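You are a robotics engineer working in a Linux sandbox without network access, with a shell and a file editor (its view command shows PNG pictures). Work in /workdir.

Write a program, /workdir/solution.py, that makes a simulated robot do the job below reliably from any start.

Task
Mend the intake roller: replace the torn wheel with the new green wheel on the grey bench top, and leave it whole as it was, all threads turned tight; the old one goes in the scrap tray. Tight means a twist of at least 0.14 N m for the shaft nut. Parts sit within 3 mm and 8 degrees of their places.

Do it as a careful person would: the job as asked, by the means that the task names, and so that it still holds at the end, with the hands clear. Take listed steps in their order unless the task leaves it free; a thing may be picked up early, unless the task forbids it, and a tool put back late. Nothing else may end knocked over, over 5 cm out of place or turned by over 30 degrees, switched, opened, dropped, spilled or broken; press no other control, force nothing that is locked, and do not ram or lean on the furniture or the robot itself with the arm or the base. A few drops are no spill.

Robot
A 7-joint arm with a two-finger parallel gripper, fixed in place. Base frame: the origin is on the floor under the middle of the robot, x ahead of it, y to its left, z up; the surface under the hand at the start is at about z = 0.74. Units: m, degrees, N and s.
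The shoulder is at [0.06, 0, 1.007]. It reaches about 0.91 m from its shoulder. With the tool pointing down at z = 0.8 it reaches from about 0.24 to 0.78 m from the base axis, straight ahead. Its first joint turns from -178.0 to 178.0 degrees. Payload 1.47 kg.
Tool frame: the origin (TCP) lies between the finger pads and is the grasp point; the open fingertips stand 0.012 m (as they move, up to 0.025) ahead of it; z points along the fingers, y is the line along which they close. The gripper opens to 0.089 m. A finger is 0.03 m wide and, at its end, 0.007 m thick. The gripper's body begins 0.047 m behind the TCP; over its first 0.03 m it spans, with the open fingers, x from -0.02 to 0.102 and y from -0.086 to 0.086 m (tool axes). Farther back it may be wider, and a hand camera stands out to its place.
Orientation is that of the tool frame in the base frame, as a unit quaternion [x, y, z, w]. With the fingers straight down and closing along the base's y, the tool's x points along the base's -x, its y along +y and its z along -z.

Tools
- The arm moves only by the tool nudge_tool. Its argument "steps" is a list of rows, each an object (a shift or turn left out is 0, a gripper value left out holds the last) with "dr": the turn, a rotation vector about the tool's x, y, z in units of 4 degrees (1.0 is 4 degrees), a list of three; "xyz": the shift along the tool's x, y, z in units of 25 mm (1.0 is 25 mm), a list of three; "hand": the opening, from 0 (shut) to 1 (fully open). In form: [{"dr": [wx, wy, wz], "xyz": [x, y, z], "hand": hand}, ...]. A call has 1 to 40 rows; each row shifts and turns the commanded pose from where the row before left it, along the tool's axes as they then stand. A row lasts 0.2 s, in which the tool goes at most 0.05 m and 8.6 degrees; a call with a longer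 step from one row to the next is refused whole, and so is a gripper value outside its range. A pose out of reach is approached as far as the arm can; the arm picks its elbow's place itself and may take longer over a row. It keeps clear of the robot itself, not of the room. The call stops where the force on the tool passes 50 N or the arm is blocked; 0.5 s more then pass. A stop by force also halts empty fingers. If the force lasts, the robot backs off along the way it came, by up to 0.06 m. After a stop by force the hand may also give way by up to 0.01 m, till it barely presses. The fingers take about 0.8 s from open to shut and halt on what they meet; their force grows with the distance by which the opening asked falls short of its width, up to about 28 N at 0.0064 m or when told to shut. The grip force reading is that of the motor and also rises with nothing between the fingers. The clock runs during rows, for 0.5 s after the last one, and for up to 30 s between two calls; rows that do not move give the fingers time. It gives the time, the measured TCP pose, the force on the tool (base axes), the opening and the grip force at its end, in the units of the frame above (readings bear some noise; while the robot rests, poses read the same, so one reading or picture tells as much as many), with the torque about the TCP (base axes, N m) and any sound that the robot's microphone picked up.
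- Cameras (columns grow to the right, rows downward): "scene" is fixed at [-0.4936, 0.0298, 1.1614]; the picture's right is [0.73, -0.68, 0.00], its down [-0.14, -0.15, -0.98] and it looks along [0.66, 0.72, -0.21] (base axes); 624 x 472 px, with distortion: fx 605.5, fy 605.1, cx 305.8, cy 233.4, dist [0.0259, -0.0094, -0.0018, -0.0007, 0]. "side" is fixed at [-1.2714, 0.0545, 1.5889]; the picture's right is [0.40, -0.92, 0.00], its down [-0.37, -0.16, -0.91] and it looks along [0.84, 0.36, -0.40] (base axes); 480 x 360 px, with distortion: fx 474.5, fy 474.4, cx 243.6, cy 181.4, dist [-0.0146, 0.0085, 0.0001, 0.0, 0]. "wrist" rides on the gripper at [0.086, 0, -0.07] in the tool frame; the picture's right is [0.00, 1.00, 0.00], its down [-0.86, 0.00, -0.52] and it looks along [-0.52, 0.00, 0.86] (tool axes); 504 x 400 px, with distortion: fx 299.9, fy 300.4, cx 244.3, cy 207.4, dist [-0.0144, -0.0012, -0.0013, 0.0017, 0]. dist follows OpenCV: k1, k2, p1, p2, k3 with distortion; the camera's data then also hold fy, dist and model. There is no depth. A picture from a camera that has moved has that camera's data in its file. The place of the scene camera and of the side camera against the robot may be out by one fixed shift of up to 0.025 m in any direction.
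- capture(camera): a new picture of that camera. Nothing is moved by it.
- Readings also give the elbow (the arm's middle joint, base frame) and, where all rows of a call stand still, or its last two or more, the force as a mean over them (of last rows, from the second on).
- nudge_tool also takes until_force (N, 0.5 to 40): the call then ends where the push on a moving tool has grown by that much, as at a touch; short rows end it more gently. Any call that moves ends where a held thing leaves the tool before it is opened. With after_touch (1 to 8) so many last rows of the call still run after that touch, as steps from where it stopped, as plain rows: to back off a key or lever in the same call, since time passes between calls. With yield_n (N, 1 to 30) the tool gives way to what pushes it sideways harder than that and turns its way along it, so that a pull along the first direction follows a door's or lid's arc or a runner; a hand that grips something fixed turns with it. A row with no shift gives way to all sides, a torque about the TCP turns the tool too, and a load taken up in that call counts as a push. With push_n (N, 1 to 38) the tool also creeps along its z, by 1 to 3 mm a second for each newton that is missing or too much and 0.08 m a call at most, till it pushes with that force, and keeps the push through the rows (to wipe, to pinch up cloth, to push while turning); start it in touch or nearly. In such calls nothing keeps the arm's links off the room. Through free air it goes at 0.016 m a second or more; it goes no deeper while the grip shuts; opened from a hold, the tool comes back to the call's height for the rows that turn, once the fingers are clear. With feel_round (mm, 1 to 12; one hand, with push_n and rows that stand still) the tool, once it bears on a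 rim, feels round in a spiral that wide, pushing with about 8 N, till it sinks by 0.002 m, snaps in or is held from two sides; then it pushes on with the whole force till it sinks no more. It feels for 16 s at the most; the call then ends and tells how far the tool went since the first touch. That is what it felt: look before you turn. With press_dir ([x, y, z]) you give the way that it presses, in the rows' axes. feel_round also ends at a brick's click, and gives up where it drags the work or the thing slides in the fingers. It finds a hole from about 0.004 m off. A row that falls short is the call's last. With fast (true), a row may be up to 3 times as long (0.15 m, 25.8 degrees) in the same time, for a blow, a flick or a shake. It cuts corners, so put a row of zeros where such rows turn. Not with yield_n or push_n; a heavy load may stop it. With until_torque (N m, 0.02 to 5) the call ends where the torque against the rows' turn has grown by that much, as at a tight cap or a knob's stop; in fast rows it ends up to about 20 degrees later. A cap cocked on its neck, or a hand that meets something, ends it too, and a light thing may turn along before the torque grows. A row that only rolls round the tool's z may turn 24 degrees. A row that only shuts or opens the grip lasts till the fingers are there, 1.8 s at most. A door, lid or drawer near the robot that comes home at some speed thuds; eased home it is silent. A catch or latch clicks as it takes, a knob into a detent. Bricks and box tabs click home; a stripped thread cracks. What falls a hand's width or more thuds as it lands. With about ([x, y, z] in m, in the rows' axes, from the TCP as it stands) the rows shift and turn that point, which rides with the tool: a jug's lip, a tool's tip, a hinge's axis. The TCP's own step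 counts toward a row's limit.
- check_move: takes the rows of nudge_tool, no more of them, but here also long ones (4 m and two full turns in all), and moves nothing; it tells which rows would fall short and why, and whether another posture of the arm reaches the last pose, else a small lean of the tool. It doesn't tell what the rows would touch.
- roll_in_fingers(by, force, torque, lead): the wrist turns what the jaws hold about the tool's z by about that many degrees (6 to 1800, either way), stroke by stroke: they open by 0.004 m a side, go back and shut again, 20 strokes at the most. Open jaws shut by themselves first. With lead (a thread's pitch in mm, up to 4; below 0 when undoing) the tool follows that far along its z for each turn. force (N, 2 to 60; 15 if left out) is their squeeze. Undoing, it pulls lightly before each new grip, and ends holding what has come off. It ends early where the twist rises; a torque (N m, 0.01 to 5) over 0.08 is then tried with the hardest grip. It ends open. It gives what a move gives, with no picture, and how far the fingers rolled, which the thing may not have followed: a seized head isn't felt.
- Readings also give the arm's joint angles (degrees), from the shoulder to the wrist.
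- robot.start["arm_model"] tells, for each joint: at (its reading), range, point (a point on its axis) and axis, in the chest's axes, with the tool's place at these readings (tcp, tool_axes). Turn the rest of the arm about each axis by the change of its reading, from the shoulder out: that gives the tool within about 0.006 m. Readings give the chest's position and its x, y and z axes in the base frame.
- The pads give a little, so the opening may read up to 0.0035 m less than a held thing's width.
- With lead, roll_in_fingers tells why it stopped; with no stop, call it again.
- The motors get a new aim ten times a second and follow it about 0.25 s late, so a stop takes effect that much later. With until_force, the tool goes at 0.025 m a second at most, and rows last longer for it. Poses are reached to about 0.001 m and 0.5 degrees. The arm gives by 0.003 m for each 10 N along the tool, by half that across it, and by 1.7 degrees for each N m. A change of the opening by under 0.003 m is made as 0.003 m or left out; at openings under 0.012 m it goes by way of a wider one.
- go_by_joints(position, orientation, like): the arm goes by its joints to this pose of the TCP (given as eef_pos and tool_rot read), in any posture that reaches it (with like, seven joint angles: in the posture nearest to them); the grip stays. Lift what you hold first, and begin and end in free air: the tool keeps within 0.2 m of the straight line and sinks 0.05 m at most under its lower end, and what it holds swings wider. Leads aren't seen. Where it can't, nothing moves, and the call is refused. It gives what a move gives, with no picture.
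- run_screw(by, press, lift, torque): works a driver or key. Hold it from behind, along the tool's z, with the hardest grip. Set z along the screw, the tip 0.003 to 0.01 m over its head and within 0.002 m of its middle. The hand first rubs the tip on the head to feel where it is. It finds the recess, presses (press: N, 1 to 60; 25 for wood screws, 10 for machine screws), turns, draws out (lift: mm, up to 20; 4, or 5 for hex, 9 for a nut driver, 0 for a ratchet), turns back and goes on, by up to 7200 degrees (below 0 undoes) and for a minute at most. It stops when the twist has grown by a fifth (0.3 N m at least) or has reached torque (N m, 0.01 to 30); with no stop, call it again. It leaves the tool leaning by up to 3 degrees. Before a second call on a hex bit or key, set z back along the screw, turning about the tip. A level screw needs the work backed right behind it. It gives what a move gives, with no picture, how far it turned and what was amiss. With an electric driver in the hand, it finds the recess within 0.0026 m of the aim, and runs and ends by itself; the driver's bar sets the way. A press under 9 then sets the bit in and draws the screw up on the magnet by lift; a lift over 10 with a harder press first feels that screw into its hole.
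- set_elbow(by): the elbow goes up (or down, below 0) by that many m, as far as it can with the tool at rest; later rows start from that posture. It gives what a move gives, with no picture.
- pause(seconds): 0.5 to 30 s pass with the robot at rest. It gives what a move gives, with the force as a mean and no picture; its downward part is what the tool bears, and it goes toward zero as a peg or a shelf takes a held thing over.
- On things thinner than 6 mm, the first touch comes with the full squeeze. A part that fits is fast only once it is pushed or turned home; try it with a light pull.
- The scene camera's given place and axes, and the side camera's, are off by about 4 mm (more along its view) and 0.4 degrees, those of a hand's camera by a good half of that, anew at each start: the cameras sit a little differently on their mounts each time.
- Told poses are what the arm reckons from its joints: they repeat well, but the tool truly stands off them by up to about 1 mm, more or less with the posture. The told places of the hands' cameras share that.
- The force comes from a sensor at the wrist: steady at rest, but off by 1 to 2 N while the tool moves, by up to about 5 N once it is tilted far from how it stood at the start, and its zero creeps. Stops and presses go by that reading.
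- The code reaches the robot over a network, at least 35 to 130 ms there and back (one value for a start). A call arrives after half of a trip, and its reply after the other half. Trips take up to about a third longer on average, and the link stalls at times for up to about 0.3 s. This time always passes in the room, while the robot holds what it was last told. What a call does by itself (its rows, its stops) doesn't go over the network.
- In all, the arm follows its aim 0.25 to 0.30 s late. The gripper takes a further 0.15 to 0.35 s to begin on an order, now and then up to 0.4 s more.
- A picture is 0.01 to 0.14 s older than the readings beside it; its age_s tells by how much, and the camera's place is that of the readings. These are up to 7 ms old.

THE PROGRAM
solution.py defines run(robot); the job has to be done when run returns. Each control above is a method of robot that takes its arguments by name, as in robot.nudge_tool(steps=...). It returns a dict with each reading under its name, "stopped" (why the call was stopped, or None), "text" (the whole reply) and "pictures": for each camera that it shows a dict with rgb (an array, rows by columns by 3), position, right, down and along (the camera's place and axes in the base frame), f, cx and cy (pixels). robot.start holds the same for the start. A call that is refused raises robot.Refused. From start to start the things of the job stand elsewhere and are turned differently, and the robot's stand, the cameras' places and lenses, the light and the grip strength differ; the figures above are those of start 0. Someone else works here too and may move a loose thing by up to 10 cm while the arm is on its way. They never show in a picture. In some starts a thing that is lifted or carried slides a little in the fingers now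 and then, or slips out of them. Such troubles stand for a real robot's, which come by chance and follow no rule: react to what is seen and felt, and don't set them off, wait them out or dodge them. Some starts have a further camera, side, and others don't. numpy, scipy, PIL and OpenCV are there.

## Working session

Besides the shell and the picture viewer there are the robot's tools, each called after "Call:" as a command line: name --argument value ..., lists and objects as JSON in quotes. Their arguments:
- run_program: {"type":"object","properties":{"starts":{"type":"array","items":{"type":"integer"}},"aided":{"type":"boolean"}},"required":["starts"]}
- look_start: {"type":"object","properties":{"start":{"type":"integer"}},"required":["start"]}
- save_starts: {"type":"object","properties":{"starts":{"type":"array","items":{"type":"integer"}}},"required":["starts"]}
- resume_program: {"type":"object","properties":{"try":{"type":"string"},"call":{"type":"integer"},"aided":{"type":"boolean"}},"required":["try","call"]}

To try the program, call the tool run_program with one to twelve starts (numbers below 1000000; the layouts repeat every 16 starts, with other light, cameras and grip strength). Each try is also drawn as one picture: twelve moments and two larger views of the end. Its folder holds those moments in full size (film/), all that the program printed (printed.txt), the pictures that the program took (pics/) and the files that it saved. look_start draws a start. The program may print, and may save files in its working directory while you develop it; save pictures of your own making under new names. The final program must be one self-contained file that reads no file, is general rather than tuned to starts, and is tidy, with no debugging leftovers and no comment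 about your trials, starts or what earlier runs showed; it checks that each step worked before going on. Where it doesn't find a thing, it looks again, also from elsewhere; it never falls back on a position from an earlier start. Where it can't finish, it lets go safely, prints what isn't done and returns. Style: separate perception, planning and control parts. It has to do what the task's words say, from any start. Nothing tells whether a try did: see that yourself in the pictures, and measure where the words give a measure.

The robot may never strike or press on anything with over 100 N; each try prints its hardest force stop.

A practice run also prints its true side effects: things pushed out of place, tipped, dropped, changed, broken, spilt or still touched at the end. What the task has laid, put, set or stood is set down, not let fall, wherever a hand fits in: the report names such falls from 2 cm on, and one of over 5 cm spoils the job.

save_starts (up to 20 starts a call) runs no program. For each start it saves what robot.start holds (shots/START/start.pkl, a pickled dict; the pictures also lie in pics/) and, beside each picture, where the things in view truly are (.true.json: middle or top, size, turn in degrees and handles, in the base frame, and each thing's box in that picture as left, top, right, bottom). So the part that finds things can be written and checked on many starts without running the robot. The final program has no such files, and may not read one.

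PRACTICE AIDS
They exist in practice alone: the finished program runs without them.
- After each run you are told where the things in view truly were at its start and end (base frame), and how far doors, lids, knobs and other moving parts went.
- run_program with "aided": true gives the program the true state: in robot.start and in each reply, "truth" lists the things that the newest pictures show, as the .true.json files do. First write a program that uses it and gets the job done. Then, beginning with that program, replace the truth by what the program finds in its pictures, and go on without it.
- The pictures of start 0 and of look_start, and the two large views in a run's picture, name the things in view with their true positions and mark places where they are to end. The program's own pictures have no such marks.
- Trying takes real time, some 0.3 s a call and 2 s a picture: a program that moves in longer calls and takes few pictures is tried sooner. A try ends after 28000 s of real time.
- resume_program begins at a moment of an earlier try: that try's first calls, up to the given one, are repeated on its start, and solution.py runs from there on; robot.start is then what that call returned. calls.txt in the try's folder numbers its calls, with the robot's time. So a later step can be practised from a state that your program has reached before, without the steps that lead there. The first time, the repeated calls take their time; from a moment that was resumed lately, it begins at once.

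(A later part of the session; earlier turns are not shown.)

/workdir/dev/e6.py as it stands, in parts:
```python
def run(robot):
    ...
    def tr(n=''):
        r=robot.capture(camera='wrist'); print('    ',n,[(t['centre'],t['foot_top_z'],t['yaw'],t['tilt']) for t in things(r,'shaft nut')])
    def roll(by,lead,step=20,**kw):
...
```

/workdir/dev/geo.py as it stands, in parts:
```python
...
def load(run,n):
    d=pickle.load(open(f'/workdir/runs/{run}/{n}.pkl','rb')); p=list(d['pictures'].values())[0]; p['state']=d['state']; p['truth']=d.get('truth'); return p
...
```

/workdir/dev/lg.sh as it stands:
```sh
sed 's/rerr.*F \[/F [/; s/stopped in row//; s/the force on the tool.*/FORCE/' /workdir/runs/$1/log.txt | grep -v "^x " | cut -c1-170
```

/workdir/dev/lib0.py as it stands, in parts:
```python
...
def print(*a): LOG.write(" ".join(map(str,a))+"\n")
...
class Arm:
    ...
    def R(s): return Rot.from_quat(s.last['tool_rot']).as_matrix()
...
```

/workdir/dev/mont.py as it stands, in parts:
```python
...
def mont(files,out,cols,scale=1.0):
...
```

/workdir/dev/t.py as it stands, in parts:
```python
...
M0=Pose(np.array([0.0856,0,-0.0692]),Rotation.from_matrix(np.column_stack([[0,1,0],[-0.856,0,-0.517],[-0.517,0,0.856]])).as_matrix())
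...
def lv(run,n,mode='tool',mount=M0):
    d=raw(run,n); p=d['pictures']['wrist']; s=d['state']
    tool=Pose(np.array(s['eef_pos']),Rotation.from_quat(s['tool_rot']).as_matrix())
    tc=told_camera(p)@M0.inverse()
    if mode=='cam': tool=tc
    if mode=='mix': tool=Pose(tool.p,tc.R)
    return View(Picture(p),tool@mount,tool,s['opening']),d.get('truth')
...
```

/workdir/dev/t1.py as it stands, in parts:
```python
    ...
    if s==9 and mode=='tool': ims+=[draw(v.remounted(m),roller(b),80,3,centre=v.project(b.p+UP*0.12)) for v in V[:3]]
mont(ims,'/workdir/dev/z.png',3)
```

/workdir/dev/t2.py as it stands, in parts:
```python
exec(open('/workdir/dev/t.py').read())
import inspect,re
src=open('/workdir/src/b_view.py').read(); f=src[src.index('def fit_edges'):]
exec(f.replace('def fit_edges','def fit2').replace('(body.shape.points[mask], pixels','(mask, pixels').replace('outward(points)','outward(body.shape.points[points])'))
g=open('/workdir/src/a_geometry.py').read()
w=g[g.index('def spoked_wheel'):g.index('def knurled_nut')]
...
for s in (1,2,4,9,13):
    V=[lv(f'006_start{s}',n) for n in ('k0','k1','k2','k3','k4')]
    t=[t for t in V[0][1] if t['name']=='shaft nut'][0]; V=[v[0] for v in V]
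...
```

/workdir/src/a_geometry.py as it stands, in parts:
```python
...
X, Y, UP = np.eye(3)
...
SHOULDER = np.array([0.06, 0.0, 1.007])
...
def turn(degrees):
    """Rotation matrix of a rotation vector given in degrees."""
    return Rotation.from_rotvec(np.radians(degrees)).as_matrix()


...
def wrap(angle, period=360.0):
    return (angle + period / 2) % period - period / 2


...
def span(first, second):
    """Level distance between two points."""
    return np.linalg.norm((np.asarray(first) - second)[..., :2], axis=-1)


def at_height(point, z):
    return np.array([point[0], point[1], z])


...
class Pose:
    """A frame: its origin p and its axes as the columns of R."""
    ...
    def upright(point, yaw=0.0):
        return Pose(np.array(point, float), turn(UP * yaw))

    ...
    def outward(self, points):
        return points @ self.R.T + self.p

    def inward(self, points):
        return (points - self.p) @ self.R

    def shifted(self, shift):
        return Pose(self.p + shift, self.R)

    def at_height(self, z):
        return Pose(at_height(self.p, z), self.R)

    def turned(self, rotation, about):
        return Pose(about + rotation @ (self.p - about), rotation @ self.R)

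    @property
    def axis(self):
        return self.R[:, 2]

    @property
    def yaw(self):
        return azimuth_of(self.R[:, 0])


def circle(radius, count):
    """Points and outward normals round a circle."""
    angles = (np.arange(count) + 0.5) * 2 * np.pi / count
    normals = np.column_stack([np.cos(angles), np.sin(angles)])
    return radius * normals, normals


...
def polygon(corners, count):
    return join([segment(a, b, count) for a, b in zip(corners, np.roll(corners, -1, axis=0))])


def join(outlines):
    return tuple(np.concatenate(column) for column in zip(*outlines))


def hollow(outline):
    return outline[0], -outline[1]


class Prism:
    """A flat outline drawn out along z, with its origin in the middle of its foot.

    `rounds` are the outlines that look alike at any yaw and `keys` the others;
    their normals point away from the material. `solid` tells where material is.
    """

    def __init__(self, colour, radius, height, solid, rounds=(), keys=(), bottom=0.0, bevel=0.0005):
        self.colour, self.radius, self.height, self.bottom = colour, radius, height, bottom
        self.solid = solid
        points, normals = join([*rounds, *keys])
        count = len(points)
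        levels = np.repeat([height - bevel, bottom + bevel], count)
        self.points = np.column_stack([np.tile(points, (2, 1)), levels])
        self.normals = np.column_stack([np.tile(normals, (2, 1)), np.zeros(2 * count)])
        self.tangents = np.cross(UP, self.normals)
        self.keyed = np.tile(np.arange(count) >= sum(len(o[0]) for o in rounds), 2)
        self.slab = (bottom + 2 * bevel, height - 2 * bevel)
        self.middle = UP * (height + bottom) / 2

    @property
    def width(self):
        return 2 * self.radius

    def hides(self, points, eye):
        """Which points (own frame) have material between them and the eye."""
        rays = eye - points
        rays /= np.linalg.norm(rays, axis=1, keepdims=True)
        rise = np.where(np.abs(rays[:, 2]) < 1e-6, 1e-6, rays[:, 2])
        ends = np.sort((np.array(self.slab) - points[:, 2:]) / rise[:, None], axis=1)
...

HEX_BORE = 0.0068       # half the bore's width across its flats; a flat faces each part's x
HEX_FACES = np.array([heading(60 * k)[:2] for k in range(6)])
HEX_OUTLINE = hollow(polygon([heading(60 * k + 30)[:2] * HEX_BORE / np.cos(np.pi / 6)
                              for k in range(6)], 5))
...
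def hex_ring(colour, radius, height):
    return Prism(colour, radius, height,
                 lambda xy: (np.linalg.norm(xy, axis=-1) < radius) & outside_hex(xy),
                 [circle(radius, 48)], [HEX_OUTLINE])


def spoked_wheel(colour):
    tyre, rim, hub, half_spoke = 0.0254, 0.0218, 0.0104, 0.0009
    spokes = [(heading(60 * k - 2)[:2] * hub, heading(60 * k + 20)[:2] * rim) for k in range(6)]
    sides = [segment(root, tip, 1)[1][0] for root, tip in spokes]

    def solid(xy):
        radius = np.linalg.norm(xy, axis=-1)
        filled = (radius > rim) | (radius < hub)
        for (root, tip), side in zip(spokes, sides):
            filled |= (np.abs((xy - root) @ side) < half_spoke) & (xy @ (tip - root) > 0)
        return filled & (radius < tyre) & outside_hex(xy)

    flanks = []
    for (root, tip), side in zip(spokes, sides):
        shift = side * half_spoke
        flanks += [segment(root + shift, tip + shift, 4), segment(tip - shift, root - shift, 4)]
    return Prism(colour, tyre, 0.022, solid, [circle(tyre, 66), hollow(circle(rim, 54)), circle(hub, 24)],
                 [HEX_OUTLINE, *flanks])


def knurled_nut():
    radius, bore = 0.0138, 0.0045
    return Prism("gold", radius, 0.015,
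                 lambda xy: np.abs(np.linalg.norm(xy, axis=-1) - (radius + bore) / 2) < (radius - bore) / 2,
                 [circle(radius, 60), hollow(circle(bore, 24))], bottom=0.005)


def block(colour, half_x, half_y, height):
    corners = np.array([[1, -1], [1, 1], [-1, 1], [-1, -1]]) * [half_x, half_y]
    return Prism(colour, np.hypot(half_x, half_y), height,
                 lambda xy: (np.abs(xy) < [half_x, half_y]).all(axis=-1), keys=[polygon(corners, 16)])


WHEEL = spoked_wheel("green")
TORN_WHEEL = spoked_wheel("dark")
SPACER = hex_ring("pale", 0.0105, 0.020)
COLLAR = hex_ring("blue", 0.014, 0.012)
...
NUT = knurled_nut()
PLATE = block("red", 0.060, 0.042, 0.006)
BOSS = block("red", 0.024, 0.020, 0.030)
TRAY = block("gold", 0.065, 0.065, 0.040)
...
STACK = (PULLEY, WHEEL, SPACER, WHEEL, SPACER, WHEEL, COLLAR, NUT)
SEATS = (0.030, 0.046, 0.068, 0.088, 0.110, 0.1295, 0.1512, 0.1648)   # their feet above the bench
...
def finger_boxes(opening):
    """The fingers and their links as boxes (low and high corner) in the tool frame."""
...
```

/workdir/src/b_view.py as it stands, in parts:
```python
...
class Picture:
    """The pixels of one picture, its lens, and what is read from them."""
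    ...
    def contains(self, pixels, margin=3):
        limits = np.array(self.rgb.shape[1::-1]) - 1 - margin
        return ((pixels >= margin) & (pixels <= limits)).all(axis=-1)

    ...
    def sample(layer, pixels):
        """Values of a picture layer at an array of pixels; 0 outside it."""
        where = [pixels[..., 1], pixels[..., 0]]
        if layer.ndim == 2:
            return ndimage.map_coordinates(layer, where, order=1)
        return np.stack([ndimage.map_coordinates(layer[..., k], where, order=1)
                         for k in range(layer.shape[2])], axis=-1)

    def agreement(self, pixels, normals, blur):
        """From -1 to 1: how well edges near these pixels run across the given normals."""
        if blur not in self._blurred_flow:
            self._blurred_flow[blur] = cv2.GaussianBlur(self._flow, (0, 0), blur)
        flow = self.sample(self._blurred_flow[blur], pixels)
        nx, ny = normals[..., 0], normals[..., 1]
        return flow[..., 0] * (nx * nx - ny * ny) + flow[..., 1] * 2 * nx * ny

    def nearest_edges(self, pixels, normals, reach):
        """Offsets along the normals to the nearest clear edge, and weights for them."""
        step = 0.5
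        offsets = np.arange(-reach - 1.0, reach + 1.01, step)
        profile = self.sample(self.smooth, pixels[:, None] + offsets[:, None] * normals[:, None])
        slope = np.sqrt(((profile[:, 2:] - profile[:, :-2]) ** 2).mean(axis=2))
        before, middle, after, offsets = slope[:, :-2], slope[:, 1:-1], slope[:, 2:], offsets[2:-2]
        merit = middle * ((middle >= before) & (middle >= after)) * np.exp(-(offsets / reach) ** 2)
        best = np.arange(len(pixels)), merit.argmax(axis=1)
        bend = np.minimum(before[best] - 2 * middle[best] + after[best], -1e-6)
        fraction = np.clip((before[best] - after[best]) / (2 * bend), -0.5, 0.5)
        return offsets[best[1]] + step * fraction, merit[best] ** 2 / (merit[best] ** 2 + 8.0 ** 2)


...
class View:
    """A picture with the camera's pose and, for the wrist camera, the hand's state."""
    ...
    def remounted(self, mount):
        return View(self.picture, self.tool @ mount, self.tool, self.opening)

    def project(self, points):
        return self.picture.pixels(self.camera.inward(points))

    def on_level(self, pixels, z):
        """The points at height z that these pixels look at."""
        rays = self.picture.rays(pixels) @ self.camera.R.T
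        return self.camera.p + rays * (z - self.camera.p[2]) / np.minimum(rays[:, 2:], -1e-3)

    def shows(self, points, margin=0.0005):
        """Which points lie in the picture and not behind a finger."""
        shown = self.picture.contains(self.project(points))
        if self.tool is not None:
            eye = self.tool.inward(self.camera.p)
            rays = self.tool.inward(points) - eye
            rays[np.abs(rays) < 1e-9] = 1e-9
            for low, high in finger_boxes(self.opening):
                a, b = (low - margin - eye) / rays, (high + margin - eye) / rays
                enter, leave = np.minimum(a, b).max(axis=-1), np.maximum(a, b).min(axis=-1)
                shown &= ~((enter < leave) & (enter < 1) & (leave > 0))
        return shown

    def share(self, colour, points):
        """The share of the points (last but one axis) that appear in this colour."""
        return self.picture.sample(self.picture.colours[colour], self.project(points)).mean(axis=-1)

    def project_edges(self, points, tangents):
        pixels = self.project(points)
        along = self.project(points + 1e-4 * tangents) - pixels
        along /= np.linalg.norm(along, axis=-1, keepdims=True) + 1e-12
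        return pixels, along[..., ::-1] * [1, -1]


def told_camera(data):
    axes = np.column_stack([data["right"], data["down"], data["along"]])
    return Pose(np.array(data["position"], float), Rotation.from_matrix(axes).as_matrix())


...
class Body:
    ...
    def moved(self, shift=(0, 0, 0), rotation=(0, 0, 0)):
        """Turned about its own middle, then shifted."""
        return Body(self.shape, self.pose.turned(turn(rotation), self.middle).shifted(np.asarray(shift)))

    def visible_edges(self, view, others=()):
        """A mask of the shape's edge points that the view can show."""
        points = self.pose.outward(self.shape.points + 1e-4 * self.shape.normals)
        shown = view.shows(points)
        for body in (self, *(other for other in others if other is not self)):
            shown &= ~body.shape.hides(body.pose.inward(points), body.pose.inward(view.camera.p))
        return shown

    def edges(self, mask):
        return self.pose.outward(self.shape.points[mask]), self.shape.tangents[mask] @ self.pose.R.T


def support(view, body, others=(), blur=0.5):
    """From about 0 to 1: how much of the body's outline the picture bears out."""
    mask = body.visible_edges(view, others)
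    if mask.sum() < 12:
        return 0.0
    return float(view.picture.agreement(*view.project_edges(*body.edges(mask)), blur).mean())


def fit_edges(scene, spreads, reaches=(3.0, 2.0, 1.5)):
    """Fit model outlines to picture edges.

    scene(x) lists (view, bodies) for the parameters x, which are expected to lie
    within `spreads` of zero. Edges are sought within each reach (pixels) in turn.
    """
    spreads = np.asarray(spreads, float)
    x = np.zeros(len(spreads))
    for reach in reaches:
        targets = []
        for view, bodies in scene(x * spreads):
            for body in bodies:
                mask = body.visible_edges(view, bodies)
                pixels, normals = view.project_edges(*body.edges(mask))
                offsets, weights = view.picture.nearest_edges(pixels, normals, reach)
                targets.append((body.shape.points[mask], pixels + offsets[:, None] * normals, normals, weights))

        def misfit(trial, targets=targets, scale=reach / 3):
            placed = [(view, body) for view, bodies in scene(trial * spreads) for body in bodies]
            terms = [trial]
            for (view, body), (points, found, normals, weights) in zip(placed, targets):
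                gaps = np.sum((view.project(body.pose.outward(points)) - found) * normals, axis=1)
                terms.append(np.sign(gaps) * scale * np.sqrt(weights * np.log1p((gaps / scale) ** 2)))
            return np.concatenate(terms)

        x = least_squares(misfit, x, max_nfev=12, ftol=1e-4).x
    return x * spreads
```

```bash
cd /workdir; sh dev/lg.sh 007_start0 | sed 's/err \[[^]]*\] //' | grep -v "^roll-250"
```

```text
roll25 J7 -135.2 t 218.7 p [0.0172 0.6649 0.9857] F [0.6, 0.3, -0.1] T [-0.04, 0.11, 0.0] op 0.028 27.9 stop  
mv t 220.4 p [0.0172 0.6651 0.9456] F [0.1, 0.1, 0.1] T [-0.01, 0.02, 0.01] op 0.028 27.7 stop  
      [([0.018, 0.665, 0.924], [0.917, 0.932], 138.0, 1)]
mv t 222.9 p [0.0173 0.6648 0.9408] F [0.0, 0.8, 0.3] T [-0.02, 0.0, 0.0] op 0.028 27.6 stop  9: FORCE
     touch [([0.018, 0.665, 0.92], [0.912, 0.927], 138.0, 0)]
roll20 J7 -114.2 t 224.0 p [0.0171 0.6648 0.9408] F [0.5, -0.5, 0.4] T [0.09, 0.0, 0.02] op 0.028 28.5 stop  
roll250 J7 123.3 t 227.7 p [0.0176 0.6651 0.9399] F [0.1, -0.4, -0.2] T [-0.01, -0.02, -0.02] op 0.028 27.5 stop  
      [([0.018, 0.665, 0.919], [0.911, 0.926], -132.0, 0)]
roll250 J7 123.7 t 238.3 p [0.0176 0.6651 0.9387] F [0.7, -1.2, 0.4] T [0.02, 0.03, -0.03] op 0.0276 27.4 stop  
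      [([0.018, 0.665, 0.918], [0.91, 0.926], -22.0, 0)]
roll250 J7 123.8 t 248.2 p [0.0179 0.665  0.9372] F [0.6, -0.8, 0.4] T [0.01, 0.06, 0.0] op 0.028 27.7 stop  
      [([0.018, 0.665, 0.917], [0.91, 0.925], 88.0, 0)]
roll250 J7 123.8 t 258.1 p [0.0173 0.6652 0.936 ] F [0.0, -0.7, 0.1] T [0.0, -0.01, -0.01] op 0.0276 27.6 stop  
      [([0.018, 0.665, 0.916], [0.909, 0.924], -161.0, 0)]
roll250 J7 123.5 t 268.0 p [0.0173 0.6652 0.9346] F [0.3, -1.5, 0.2] T [0.15, 0.09, -0.03] op 0.0276 27.4 stop  
      [([0.018, 0.665, 0.915], [0.908, 0.923], -51.0, 0)]
roll250 J7 123.8 t 277.5 p [0.0171 0.6653 0.933 ] F [-0.1, -0.5, 0.5] T [-0.03, 0.01, -0.02] op 0.028 27.9 stop  
      [([0.018, 0.665, 0.915], [0.907, 0.922], 59.0, 0)]
roll250 J7 124.1 t 287.1 p [0.0172 0.6652 0.9319] F [0.7, -1.2, 0.2] T [0.12, 0.1, -0.04] op 0.0276 28.1 stop  
      [([0.018, 0.665, 0.914], [0.906, 0.921], 169.0, 0)]
roll250 J7 124.1 t 296.4 p [0.0176 0.665  0.9311] F [0.2, -1.0, 2.1] T [0.06, 0.07, -0.02] op 0.0276 28.0 stop  
      [([0.018, 0.665, 0.913], [0.905, 0.92], -81.0, 0)]
roll250 J7 9.2 t 304.8 p [0.0176 0.665  0.9298] F [-0.7, -0.4, 0.3] T [0.06, -0.05, -0.04] op 0.0276 27.8 stop  9: the torque grew by the amount asked; the
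      [([0.018, 0.665, 0.912], [0.905, 0.92], 157.0, 0)]
  hold t 306.1 p [0.0176 0.665  0.9298] F [-0.2, 0.0, 0.6] T [0.03, -0.08, -0.05] op 0.0276 27.6 stop  
roll-60 J7 -47.6 t 308.8 p [0.0172 0.6642 0.9293] F [-0.1, -0.1, 0.4] T [0.01, -0.02, 0.0] op 0.0376 0.0 stop  
  hold t 310.0 p [0.0169 0.6645 0.9297] F [0.0, -0.2, 0.3] T [0.03, 0.01, 0.0] op 0.0376 0.1 stop  
  hold t 312.4 p [0.0175 0.665  0.9299] F [1.1, 2.0, 0.6] T [0.08, 0.04, 0.01] op 0.0276 28.0 stop  
roll2 J7 -46.1 t 313.5 p [0.0175 0.6651 0.9299] F [0.8, 0.2, 0.2] T [0.05, 0.05, 0.12] op 0.0276 28.2 stop  
roll2 J7 -44.1 t 314.6 p [0.0175 0.6651 0.9299] F [0.7, -0.2, 0.5] T [0.05, 0.06, 0.15] op 0.0276 27.7 stop  
      [([0.018, 0.665, 0.912], [0.905, 0.92], 153.0, 0)]
roll2 J7 -42.4 t 315.8 p [0.0175 0.6651 0.9299] F [1.0, 0.5, 0.4] T [-0.05, 0.12, 0.16] op 0.0276 27.5 stop  
roll2 J7 -40.3 t 317.0 p [0.0176 0.6651 0.9299] F [0.5, 0.6, 0.4] T [-0.02, 0.03, 0.04] op 0.0276 27.5 stop  
      [([0.018, 0.665, 0.912], [0.905, 0.92], 149.0, 0)]
roll2 J7 -38.8 t 318.2 p [0.0176 0.6651 0.9299] F [0.8, 0.4, 0.2] T [0.0, 0.07, 0.2] op 0.0276 28.4 stop  
roll2 J7 -36.7 t 319.2 p [0.0175 0.6651 0.9299] F [0.4, 0.5, 0.4] T [-0.04, 0.05, 0.21] op 0.0276 28.3 stop  
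      [([0.018, 0.665, 0.912], [0.905, 0.92], 146.0, 0)]
roll2 J7 -34.8 t 320.5 p [0.0174 0.6652 0.9299] F [0.6, 0.0, 0.4] T [0.0, 0.11, 0.23] op 0.0276 27.8 stop  
roll2 J7 -32.8 t 321.6 p [0.0173 0.6653 0.9298] F [-0.2, -0.2, 0.3] T [0.01, 0.03, 0.14] op 0.0276 27.6 stop  
      [([0.018, 0.665, 0.912], [0.905, 0.92], 144.0, 0)]
roll2 J7 -31.1 t 322.9 p [0.0173 0.6653 0.9298] F [0.2, 0.3, 0.4] T [-0.03, 0.03, 0.26] op 0.0276 28.2 stop  
roll2 J7 -29.2 t 323.9 p [0.0174 0.6652 0.9298] F [-0.9, 2.6, 0.1] T [0.05, 0.01, 0.23] op 0.0276 27.6 stop  
      [([0.018, 0.665, 0.912], [0.905, 0.92], 142.0, 0)]
roll2 J7 -27.3 t 325.1 p [0.0174 0.6652 0.9298] F [-0.1, 1.0, 0.3] T [-0.05, 0.04, 0.25] op 0.0276 27.9 stop  
roll2 J7 -25.7 t 326.2 p [0.0175 0.6652 0.9298] F [0.0, 0.3, 0.4] T [-0.02, 0.04, 0.24] op 0.0276 27.8 stop  
      [([0.018, 0.665, 0.912], [0.905, 0.92], 138.0, 0)]
roll2 J7 -23.4 t 327.4 p [0.0173 0.6653 0.9298] F [0.1, -0.3, 0.7] T [0.06, -0.02, 0.27] op 0.0276 27.8 stop  
roll2 J7 -21.6 t 328.5 p [0.0174 0.6652 0.9298] F [-0.4, 2.3, 0.4] T [0.1, 0.07, 0.26] op 0.028 27.6 stop  
      [([0.018, 0.665, 0.912], [0.905, 0.92], 137.0, 0)]
  hold t 329.8 p [0.0174 0.6652 0.9298] F [-0.7, 2.3, 0.4] T [0.07, 0.05, 0.2] op 0.028 28.0 stop  
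     released [([0.018, 0.665, 0.912], [0.905, 0.92], 137.0, 0)]
roll-1 J7 -21.8 t 333.5 p [0.0176 0.665  0.9296] F [0.1, -0.2, 0.7] T [0.03, 0.02, -0.23] op 0.028 28.3 stop  
roll-1 J7 -22.8 t 334.4 p [0.0176 0.665  0.9296] F [0.1, 0.3, 0.2] T [-0.04, 0.04, -0.24] op 0.028 27.8 stop  
roll-1 J7 -23.8 t 335.3 p [0.0176 0.6651 0.9296] F [-0.1, 0.0, 0.5] T [-0.01, 0.04, -0.24] op 0.028 28.0 stop  
roll-1 J7 -24.7 t 336.4 p [0.0176 0.6651 0.9296] F [0.3, 0.0, 0.6] T [0.02, 0.12, -0.26] op 0.028 27.9 stop  
roll-1 J7 -25.6 t 337.3 p [0.0176 0.6651 0.9296] F [-0.2, 0.0, 0.3] T [0.03, 0.04, -0.24] op 0.028 28.0 stop  
      [([0.018, 0.665, 0.912], [0.905, 0.92], 141.0, 0)]
```

```bash
cd /workdir && python3 - <<'E'
import re
f='src/a_geometry.py'; s=open(f).read()
a=s.index('class Prism:'); b=s.index('    @property\n    def width')
s=s[:a]+'''class Prism:
    """A flat outline drawn out along z, with its origin in the middle of its foot.

    The outlines' normals point away from the material, and `solid` tells where
    the material is. The edge points are those of both ends and, on a round prism,
    those of the mantle, which show as its silhouette.
    """
    MANTLE_LINES = 48

    def __init__(self, colour, radius, height, solid, outlines, bottom=0.0, bevel=0.0007, is_round=True):
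        self.colour, self.radius, self.height, self.solid, self.is_round = colour, radius, height, solid, is_round
        self.slab = (bottom + 1.5 * bevel, height - 1.5 * bevel)
        self.middle = UP * height / 2
        rings = [(join(outlines), z, False) for z in (height - bevel, bottom + bevel)]
        if is_round:
            rings += [(circle(radius, self.MANTLE_LINES), z, True) for z in np.linspace(bottom, height, 11)[1:-1]]
        self.points = np.concatenate([np.insert(ring[0], 2, z, axis=1) for ring, z, _ in rings])
        self.normals = np.concatenate([np.insert(ring[1], 2, 0, axis=1) for ring, _, _ in rings])
        self.mantle = np.concatenate([np.full(len(ring[0]), flag) for ring, _, flag in rings])
        self.tangents = np.where(self.mantle[:, None], UP, np.cross(UP, self.normals))

'''+s[b:]
s=s.replace("HEX_BORE = 0.0068 ","HEX_BORE = 0.0067 ").replace("[circle(radius, 48)], [HEX_OUTLINE])","[circle(radius, 48), HEX_OUTLINE])")
s=s.replace("0.0254, 0.0218, 0.0104, 0.0009","0.0254, 0.0217, 0.0105, 0.0011").replace("60 * k - 2)","60 * k + 2.7)").replace("60 * k + 20)","60 * k + 21.9)")
s=s.replace("""solid, [circle(tyre, 66), hollow(circle(rim, 54)), circle(hub, 24)],
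                 [HEX_OUTLINE, *flanks])""","""solid,
                 [circle(tyre, 66), hollow(circle(rim, 54)), circle(hub, 24), HEX_OUTLINE, *flanks])""")
s=s.replace("0.0138, 0.0045","0.014, 0.0045").replace("bottom=0.005)","bottom=0.005, bevel=0.0005)")
s=s.replace("keys=[polygon(corners, 16)])","[polygon(corners, 24)], is_round=False)").replace('block("red", 0.060, 0.042','block("red", 0.0602, 0.042').replace("0.1648)","0.1651)")
open(f,'w').write(s)

f='src/b_view.py'; s=open(f).read()
s=s.replace('''    def nearest_edges(self, pixels, normals, reach):
        """Offsets along the normals to the nearest clear edge, and weights for them."""''','''    def nearest_edges(self, pixels, normals, reach, by_colour):
        """Offsets along the normals to the nearest clear edge, and weights for them.

        With by_colour a change of brightness alone, as at a shadow, is no edge.
        """''')
s=s.replace('''normals[:, None])
        slope =''','''normals[:, None])
        if by_colour:
            profile = profile - profile.min(axis=2, keepdims=True)
        slope =''')
s=s.replace("nearest_edges(pixels, normals, reach)\n","nearest_edges(pixels, normals, reach, not body.shape.is_round)\n")
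s=s.replace('''        points = self.pose.outward(self.shape.points + 1e-4 * self.shape.normals)
        shown = view.shows(points)
        for body in (self, *(other for other in others if other is not self)):
            shown &= ~body.shape.hides(body.pose.inward(points), body.pose.inward(view.camera.p))
        return shown
''','''        shape = self.shape
        sight = self.pose.inward(view.camera.p) - shape.points
        across = np.linalg.norm(sight[:, :2], axis=1)
        grazing = np.abs(np.sum(sight * shape.normals, axis=1)) < across * np.sin(np.pi / shape.MANTLE_LINES)
        mask = ~shape.mantle | (grazing & (across > 0.7 * np.abs(sight[:, 2])))
        points = self.pose.outward((shape.points + 1e-4 * shape.normals)[mask])
        mask[mask] = view.shows(points, {self, *others})
        return mask
''')
s=s.replace('''    def shows(self, points, margin=0.0005):
        """Which points lie in the picture and not behind a finger."""
        shown = self.picture.contains(self.project(points))
''','''    def shows(self, points, bodies=(), margin=0.0005):
        """Which points lie in the picture and not behind a finger or one of the bodies."""
        shown = self.picture.contains(self.project(points))
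        for body in bodies:
            shown &= ~body.shape.hides(body.pose.inward(points), body.pose.inward(self.camera.p))
''')
open(f,'w').write(s)
E
cat > src/c_find.py <<'E'

def grid(half, step, first=X, second=Y):
    """Offsets on a square grid along two axes."""
    ticks = np.arange(-round(half / step), round(half / step) + 1) * step
    return (ticks[:, None, None] * first + ticks[None, :, None] * second).reshape(-1, 3)


def ring(radius, z, count=16):
    return np.insert(circle(radius, count)[0], 2, z, axis=1)


def blobs(mask, least_area):
    """The connected patches of a mask, each as (mask, area, centre)."""
    count, labels, stats, centres = cv2.connectedComponentsWithStats(mask.astype(np.uint8))
    return [(labels == k, stats[k, cv2.CC_STAT_AREA], centres[k])
            for k in range(1, count) if stats[k, cv2.CC_STAT_AREA] >= least_area]


def grown(mask, pixels):
    """A mask widened by so many pixels, or narrowed if below zero."""
    kernel = cv2.getStructuringElement(cv2.MORPH_ELLIPSE, (2 * abs(pixels) + 1,) * 2)
    return (cv2.dilate if pixels > 0 else cv2.erode)(mask.astype(np.uint8), kernel) > 0


def silhouette(view, clouds):
    """A mask of the convex outlines of some clouds of points."""
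    mask = np.zeros(view.picture.rgb.shape[:2], np.uint8)
    for points in clouds:
        cv2.fillConvexPoly(mask, cv2.convexHull(np.round(view.project(points)).astype(np.int32)), 1)
    return mask > 0


def covered(view, bodies):
    """A mask of the pixels that show the fingers or one of the bodies."""
    fingers = [view.tool.outward(np.array(list(itertools.product(*box.T)))) for box in finger_boxes(view.opening)]
    outlines = [body.pose.outward(body.shape.points) for body in bodies]
    return grown(silhouette(view, fingers), 7) | grown(silhouette(view, outlines), 3)


def stack_body(base, index, shape=None):
    return Body(shape or STACK[index], base.shifted(UP * SEATS[index]))


def roller_bodies(base, shapes=STACK):
    """The roller's plate and the given parts on its shaft."""
    return [Body(PLATE, base)] + [stack_body(base, index, shape) for index, shape in enumerate(shapes)]


def spot_roller(view, bench):
    """Rough pose of the whole roller by its colours (red plate, green wheels, gold nut), or None."""
    plate = np.insert(PLATE.points[:96:4, :2], 2, PLATE.height, axis=1)
    nut = ring(0.009, SEATS[-1] + NUT.height - 0.002)
    wheels = np.concatenate([ring(0.0235, seat + 0.018) for seat, shape in zip(SEATS, STACK) if shape is WHEEL])
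    best_score, best = 0.12, None
    for _, _, centre in blobs(grown(view.picture.colours["red"], 2), 120):
        middle = at_height(view.on_level(centre, bench + 0.01)[0], bench)
        if span(middle, SHOULDER) > 0.95:
            continue
        places = (middle + grid(0.07, 0.004))[:, None]
        stack = view.share("gold", places + nut) * np.sqrt(view.share("green", places + wheels))
        for yaw in range(0, 180, 6):
            edge = plate @ turn(UP * yaw).T
            score = stack * (view.share("red", places + edge * [0.87, 0.87, 1])
                             - 0.5 * view.share("red", places + edge * [1.15, 1.15, 1]))
            if score.max() > best_score:
                best_score, best = score.max(), Pose.upright(places[score.argmax(), 0], yaw)
    return best


def fit_roller_and_mount(views, base, mount, reaches):
    """Refine the whole roller's pose together with the camera's place on the hand."""
    def unpack(x):
        return Pose.upright(base.p + x[:3], base.yaw + x[3]), Pose(mount.p + x[4:7], turn(x[7:]) @ mount.R)

    def scene(x):
        trial_base, trial_mount = unpack(x)
        bodies = roller_bodies(trial_base)
        return [(view.remounted(trial_mount), [bodies[0], *bodies[-3:]]) for view in views]

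    return unpack(fit_edges(scene, [0.01] * 3 + [4] + [0.004] * 3 + [0.3] * 3, reaches))


def refit_roller(view, base, shapes, held):
    """The roller's level place as this view has it."""
    def scene(x):
        bodies = roller_bodies(base.shifted(at_height(x, 0)), shapes)
        return [(view, [bodies[0], *bodies[-2:], *held])]

    return base.shifted(at_height(fit_edges(scene, [0.001] * 2), 0))


def greenness(views, base, index):
    """The share of a stacked wheel's tyre that looks green."""
    tyre = base.outward(ring(WHEEL.radius + 0.0003, SEATS[index] + WHEEL.height / 2, 36))
    seen = [view.picture.sample(view.picture.colours["green"],
                                view.project(tyre[view.shows(tyre, roller_bodies(base))])) for view in views]
    return np.concatenate(seen).mean()


def match(view, guesses, shifts, refine, others=(), tries=3):
    """The best fitting of some guessed bodies, each tried at all shifts, and its support."""
    ranked = []
    for body in guesses:
        points, tangents = body.edges(body.visible_edges(view, others))
        if len(points) < 12:
            continue
        every = 1 + len(points) // 170
        normals = view.project_edges(points[::every], tangents[::every])[1]
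        scores = view.picture.agreement(view.project(points[::every] + shifts[:, None]), normals, 1.0).mean(axis=1)
        ranked.append((scores.max(), body.moved(shifts[scores.argmax()])))
    ranked.sort(key=lambda entry: -entry[0])
    fitted = [refine(body) for _, body in ranked[:tries]]
    return max(((body, support(view, body, others)) for body in fitted), key=lambda entry: entry[1],
               default=(None, 0.0))


def standing_ways(shape, place):
    """The shape upright on a place, at each yaw that looks different."""
    yaws = [0] if shape is NUT else range(0, 60 if shape.is_round else 90, 5)
    return [Body(shape, Pose.upright(place, yaw)) for yaw in yaws]


def fallen_ways(shape, place):
    """The shape upside down or on its side on a place."""
    flipped = [body.moved(rotation=X * 180) for body in standing_ways(shape, place) if shape in (WHEEL, TORN_WHEEL)]
    lying = Body(shape, Pose.upright(place)).moved(UP * (shape.radius - shape.height / 2), Y * 90)
    return flipped + [lying.moved(rotation=UP * yaw) for yaw in range(0, 360 if shape is NUT else 180, 10)]


def locate_resting(view, guesses, doubt, others=()):
    """Fit a thing at rest, which is within `doubt` of one of the guesses, and give its support."""
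    def refine(body):
        def placed(x):
            return body.moved(x[:3], UP * x[3])
        return placed(fit_edges(lambda x: [(view, [placed(x)])], [0.003, 0.003, 0.0003, 5], (2.5, 1.5), others))

    pixel = np.linalg.norm(guesses[0].middle - view.camera.p) / view.picture.matrix[0, 0]
    return match(view, guesses, grid(doubt, 1.5 * pixel), refine, others)


def locate_held(view, expected):
    """Fit a part between the pads, where it can only slide and turn in their plane; give its support."""
    across, closing, along = view.tool.R.T

    def refine(body):
        def placed(x):
            return body.moved(view.tool.R @ x[:3], closing * x[3] + body.pose.axis * x[4])
        return placed(fit_edges(lambda x: [(view, [placed(x)])], [0.002, 0.0003, 0.002, 3, 5], (4, 2.5, 1.5)))

    def guesses(pitches):
        yaws = [0] if expected.shape is NUT else range(-30, 30, 6)
        return [expected.moved(rotation=expected.pose.axis * yaw).moved(rotation=closing * pitch)
                for yaw in yaws for pitch in pitches]

    near = match(view, guesses([0]), grid(0.004, 0.0006, across, along), refine, tries=2)
    far = match(view, guesses(range(-42, 43, 7)), grid(0.014, 0.001, across, along), refine)
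    return far if far[1] > near[1] + 0.02 else near


def plain_ground(view):
    """A mask of the grey, edgeless pixels."""
    soft = cv2.GaussianBlur(view.picture.balanced, (0, 0), 1.0)
    shade = np.log(soft.mean(axis=2) + 0.25)
    slope = np.hypot(cv2.Sobel(shade, cv2.CV_32F, 1, 0), cv2.Sobel(shade, cv2.CV_32F, 0, 1)) / 8
    plain = (np.ptp(soft, axis=2) < 0.11) & (soft.mean(axis=2) > 0.3) & (slope < 0.025)
    specks = ~plain & ~grown(grown(~plain, -1), 4)
    return grown(grown(plain | specks, -3), 3)


def find_loose(view, shape, bench, bench_mask, known):
    """All things of this shape that lie about in a view from above, other than the known bodies."""
    colours = {name: mask > 0 for name, mask in view.picture.colours.items()}
    hidden = covered(view, known)
    if shape is SPACER:
        bright = colours["green"] | colours["blue"] | colours["gold"] | colours["red"]
        mask = grown(grown(~bench_mask & ~hidden & ~grown(grown(bright, -1), 4), -3), 3)
    elif shape is TORN_WHEEL:
        mask = grown(grown(grown(colours["dark"] & ~colours["gold"] & ~bench_mask & ~hidden, 2), -7), 5)
    else:
        mask = grown(grown(colours[shape.colour] & ~hidden, 3), -3)
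    ground = bench_mask | hidden | colours["red"] | colours["gold"]
    found = []
    for patch, area, centre in blobs(mask, 30):
        place = at_height(view.on_level(centre, bench + 0.7 * shape.height)[0], bench)
        pixel = view.camera.inward(place)[2] / view.picture.matrix[0, 0]
        size = area * pixel ** 2 / (np.pi * shape.radius ** 2)
        if not 0.22 < size < (5.0 if shape is SPACER else 2.5):
            continue
        if ground[grown(patch, 11) & ~grown(patch, 7)].mean() < 0.45:
            continue
        guesses = standing_ways(shape, place) + (fallen_ways(shape, place) if shape.is_round else [])
        body, score = locate_resting(view, guesses, max(0.012, 0.5 * shape.radius), known)
        if score > 0.3:
            found.append((body, score))
    return found


class BenchMap:
    """Where round the roller the bench has been seen to be bare."""
    CELL, HALF = 0.005, 0.6

    def __init__(self, centre):
        self.centre = centre
        self.places = centre + grid(self.HALF, self.CELL)
        self.size = (round(np.sqrt(len(self.places))),) * 2
        self.bare = np.zeros(len(self.places), bool)
        self.taken = np.zeros(len(self.places), bool)

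    def mask(self, view):
        """The pixels of a view that show bare bench: plain ground that joins bench already known."""
        seeds = self.places[self.bare | ((span(self.places, self.centre) < 0.11) & ~self.taken)]
        pixels = np.round(view.project(seeds[view.shows(seeds)])).astype(int)
        mask = np.zeros(view.picture.rgb.shape[:2], bool)
        cell = (self.CELL * view.picture.matrix[0, 0] / (view.camera.p[2] - self.centre[2])) ** 2
        patches = [(patch[pixels[:, 1], pixels[:, 0]].sum(), patch, area)
                   for patch, area, _ in blobs(plain_ground(view), 200)]
        most = max((hits for hits, _, _ in patches), default=0)
        for hits, patch, area in patches:
            if hits > 20 and (hits == most or hits * cell > 0.5 * area):
                mask |= patch
        return mask

    def update(self, view, mask, bodies):
        """Enter what a view shows; bench hidden by the known bodies stays as it was."""
        pixels = view.project(self.places)
        hidden = view.picture.sample(grown(covered(view, bodies), 6).astype(np.float32), pixels) > 0
        bare = view.picture.sample(mask.astype(np.float32), pixels) > 0.5
        seen = view.picture.contains(pixels, 6) & (bare | ~hidden)
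        self.bare[seen], self.taken[seen] = bare[seen], ~bare[seen]

    def clutter(self):
        """The rims of whatever else takes up the bench, and of the bench itself."""
        taken = grown(grown(self.taken.reshape(self.size), -2), 2)
        return self.places[(taken & ~grown(taken, -1)).ravel()]

    def room(self):
        """For each place, the radius of bare bench round it."""
        return ndimage.distance_transform_edt(self.bare.reshape(self.size)).ravel() * self.CELL

E
python3 - <<'E'
f='/workdir/src/b_view.py'; s=open(f).read()
s=s.replace("reaches=(3.0, 2.0, 1.5)):","reaches=(3.0, 2.0, 1.5), others=()):").replace("mask = body.visible_edges(view, bodies)","mask = body.visible_edges(view, [*bodies, *others])").replace("(pixels) in turn.\n","(pixels) in turn.\n    The other bodies only hide edges.\n")
open(f,'w').write(s)
E
cat > dev/t3.py <<'E'
exec(open('/workdir/dev/t.py').read())
out=[]
for i in range(16):
    s=pickle.load(open(f'/workdir/shots/{i}/start.pkl','rb')); import json
    t=[t for t in json.load(open(f'/workdir/shots/{i}/pics/000_scene.true.json'))['things'] if t['name']=='shaft nut'][0]
    o=[]
    for c in ('scene','side','wrist'):
        p=s['pictures'][c]; b=spot_roller(View(Picture(p),told_camera(p)),0.74); o.append(None if b is None else int(span(b.p,t['centre'])*1000))
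    out.append(o)
print(out)
ims=[]
for s in (1,2,3,4,7,8,9,13):
    r=f'006_start{s}'; O=[lv(r,n) for n in ('o0','o1','o2')]; T=O[0][1]; t=[t for t in T if t['name']=='shaft nut'][0]
    b=spot_roller(O[0][0],0.74); e0=(b.p-t['centre'])[:2]*1000
    b,m=fit_roller_and_mount([O[0][0]],b,M0,(4,3,2))
    b,m=fit_roller_and_mount([O[0][0],lv(r,'k0')[0]],b,m,(8,5,3,2))
    K=[lv(r,n)[0] for n in ('k0','k1','k2','k3')]
    b,m=fit_roller_and_mount(K,b,m,(12,8,5,3,2,1.5))
    print(s,e0,(b.p-at_height(t['centre'],.74))*1000,round(wrap(b.yaw-t['yaw'],180),2),(m.p-M0.p)*1000,np.array([greenness([k.remounted(m) for k in K],b,i) for i in (1,3,5)]),np.array([min(support(k.remounted(m),B,R) for k in K) for R in [roller_bodies(b)] for B in (R[0],R[-3],R[-1])]))
    M=BenchMap(b.p); t0=time.time(); txt=''
    for v,_ in O:
        v=v.remounted(m); mask=M.mask(v); known=roller_bodies(b); fs=[]
        for nm,sh in (('tray',TRAY),('wheel',WHEEL),('nut',NUT),('collar',COLLAR),('torn',TORN_WHEEL),('spacer',SPACER)):
            for B,sc in find_loose(v,sh,b.p[2],mask,known+fs):
                tt=min(T+O[1][1],key=lambda k:span(k.get('centre',k.get('top')),B.pose.p)); txt+=f" {nm} {span(tt.get('centre',tt.get('top')),B.pose.p)*1000:.0f}mm s{sc:.2f} up{B.pose.axis[2]:.0f};"; fs.append(B)
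        M.update(v,mask,known+fs); txt+='|'
    print('    ',txt,round(time.time()-t0,1))
    im=np.zeros((len(M.places),3),np.uint8); im[M.bare]=160; im[M.taken]=(200,0,0); ims.append(Image.fromarray(im.reshape(*M.size,3)[::-1,::-1]))
mont(ims,'/workdir/dev/z.png',4,1.3)
E
python3 dev/t3.py
```

```text
[[14, 23, 1], [23, 27, 3], [19, 10, 5], [21, 36, 11], [20, 22, 6], [27, 34, 2], [44, 25, 9], [1, 13, None], [29, 18, None], [26, 28, 10], [34, 28, 5], [2, 3, 4], [40, 20, 19], [13, 23, 3], [16, 19, None], [18, 7, None]]
1 [ 1.57 -3.76] [ 0.97  1.1  -0.1 ] 0.18 [ 0.66 -1.13 -1.61] [0.54 0.08 0.75] [0.69 0.49 0.46]
      tray 3mm s0.60 up1; wheel 1mm s0.40 up1; spacer 430mm s0.33 up0; spacer 83mm s0.44 up0; spacer 61mm s0.35 up0;| tray 0mm s0.59 up1; wheel 1mm s0.38 up1; nut 172mm s0.31 up1; torn 218mm s0.41 up0; spacer 37mm s0.46 up0;| tray 11mm s0.50 up1; wheel 1mm s0.45 up1; nut 169mm s0.36 up0;| 7.8
2 [ 1.43 -0.32] [ 0.04 -0.27 -0.35] -0.04 [ 1.03 -0.61 -1.67] [0.55 0.09 0.77] [0.73 0.49 0.49]
      tray 3mm s0.63 up1; wheel 1mm s0.44 up1; nut 147mm s0.38 up0; spacer 82mm s0.35 up0; spacer 38mm s0.37 up0; spacer 71mm s0.54 up0;| tray 0mm s0.58 up1; wheel 1mm s0.34 up1; torn 248mm s0.37 up0; spacer 30mm s0.36 up0;| tray 3mm s0.66 up1; wheel 1mm s0.41 up1; spacer 566mm s0.44 up0; spacer 31mm s0.41 up0;| 7.5
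3 [-4.34  2.92] [ 0.3  -0.05 -0.29] 0.22 [-1.69  1.18 -0.89] [0.57 0.06 0.78] [0.71 0.49 0.49]
      tray 3mm s0.60 up1; wheel 2mm s0.39 up1;| tray 1mm s0.59 up1; torn 99mm s0.47 up0; spacer 102mm s0.32 up0; spacer 257mm s0.43 up1;| tray 5mm s0.61 up1; wheel 2mm s0.44 up1; nut 219mm s0.47 up0; spacer 73mm s0.42 up0; spacer 82mm s0.32 up0; spacer 78mm s0.31 up0;| 7.9
4 [-0.17 -1.44] [ 0.02 -0.05 -1.09] 0.13 [-0.17 -1.34  0.32] [0.58 0.08 0.78] [0.7  0.49 0.47]
      tray 2mm s0.65 up1; wheel 1mm s0.40 up1; torn 196mm s0.44 up0; torn 355mm s0.50 up0; spacer 92mm s0.36 up0; spacer 63mm s0.50 up0;| tray 24mm s0.56 up1; wheel 0mm s0.44 up1; nut 175mm s0.34 up1; spacer 41mm s0.47 up0;| tray 4mm s0.69 up1; wheel 1mm s0.44 up1; torn 256mm s0.33 up0; spacer 586mm s0.35 up0; spacer 80mm s0.42 up0;| 7.3
7 [ 7.31 -3.33] [ 0.11 -1.07 -0.89] 0.16 [-2.42 -1.31 -1.11] [0.57 0.07 0.74] [0.75 0.47 0.5 ]
      tray 3mm s0.61 up1; wheel 0mm s0.37 up1; torn 177mm s0.46 up0; torn 392mm s0.55 up0; spacer 55mm s0.33 up0; spacer 91mm s0.37 up0;| tray 24mm s0.56 up1; wheel 1mm s0.38 up1; spacer 39mm s0.38 up0;| tray 22mm s0.53 up1; wheel 0mm s0.40 up1; torn 255mm s0.31 up0;| 6.5
8 [3.1  2.33] [-0.48 -0.73  0.17] 0.42 [-1.52  0.56 -2.08] [0.56 0.06 0.75] [0.76 0.48 0.5 ]
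      tray 3mm s0.66 up1; wheel 1mm s0.34 up1; torn 220mm s0.39 up0; spacer 55mm s0.34 up0; spacer 103mm s0.42 up0; spacer 85mm s0.36 up0;| tray 25mm s0.62 up1; wheel 2mm s0.37 up1; torn 242mm s0.36 up0;| tray 6mm s0.68 up1; wheel 1mm s0.37 up1; torn 228mm s0.37 up0; spacer 588mm s0.30 up0; spacer 65mm s0.56 up0;| 7.1
9 [ 0.32 -0.03] [-0.39 -0.16 -0.38] 0.06 [ 4.57 -1.66 -7.87] [0.55 0.07 0.75] [0.72 0.48 0.47]
      tray 3mm s0.59 up1; wheel 2mm s0.38 up1; spacer 478mm s0.45 up0; spacer 81mm s0.38 up0;| tray 4mm s0.47 up1; wheel 2mm s0.38 up1; nut 170mm s0.31 up1; torn 171mm s0.42 up0; spacer 103mm s0.37 up0; spacer 36mm s0.43 up0; spacer 56mm s0.32 up0;| wheel 1mm s0.43 up1; torn 256mm s0.36 up0; spacer 82mm s0.36 up0; spacer 99mm s0.31 up0;| 8.7
13 [ 0.99 -3.55] [ 0.12 -0.35  0.17] 0.05 [-3.24 -0.83 -0.03] [0.58 0.06 0.76] [0.7  0.49 0.49]
      tray 3mm s0.58 up1; wheel 1mm s0.41 up1; torn 384mm s0.44 up0; spacer 78mm s0.40 up0; spacer 72mm s0.30 up0; spacer 67mm s0.35 up0; spacer 82mm s0.34 up0;| tray 2mm s0.62 up1; wheel 1mm s0.44 up1; nut 177mm s0.39 up0; spacer 36mm s0.34 up0;| tray 7mm s0.68 up1; wheel 2mm s0.48 up1; nut 191mm s0.38 up0; spacer 71mm s0.34 up0; spacer 79mm s0.56 up0;| 9.5
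```

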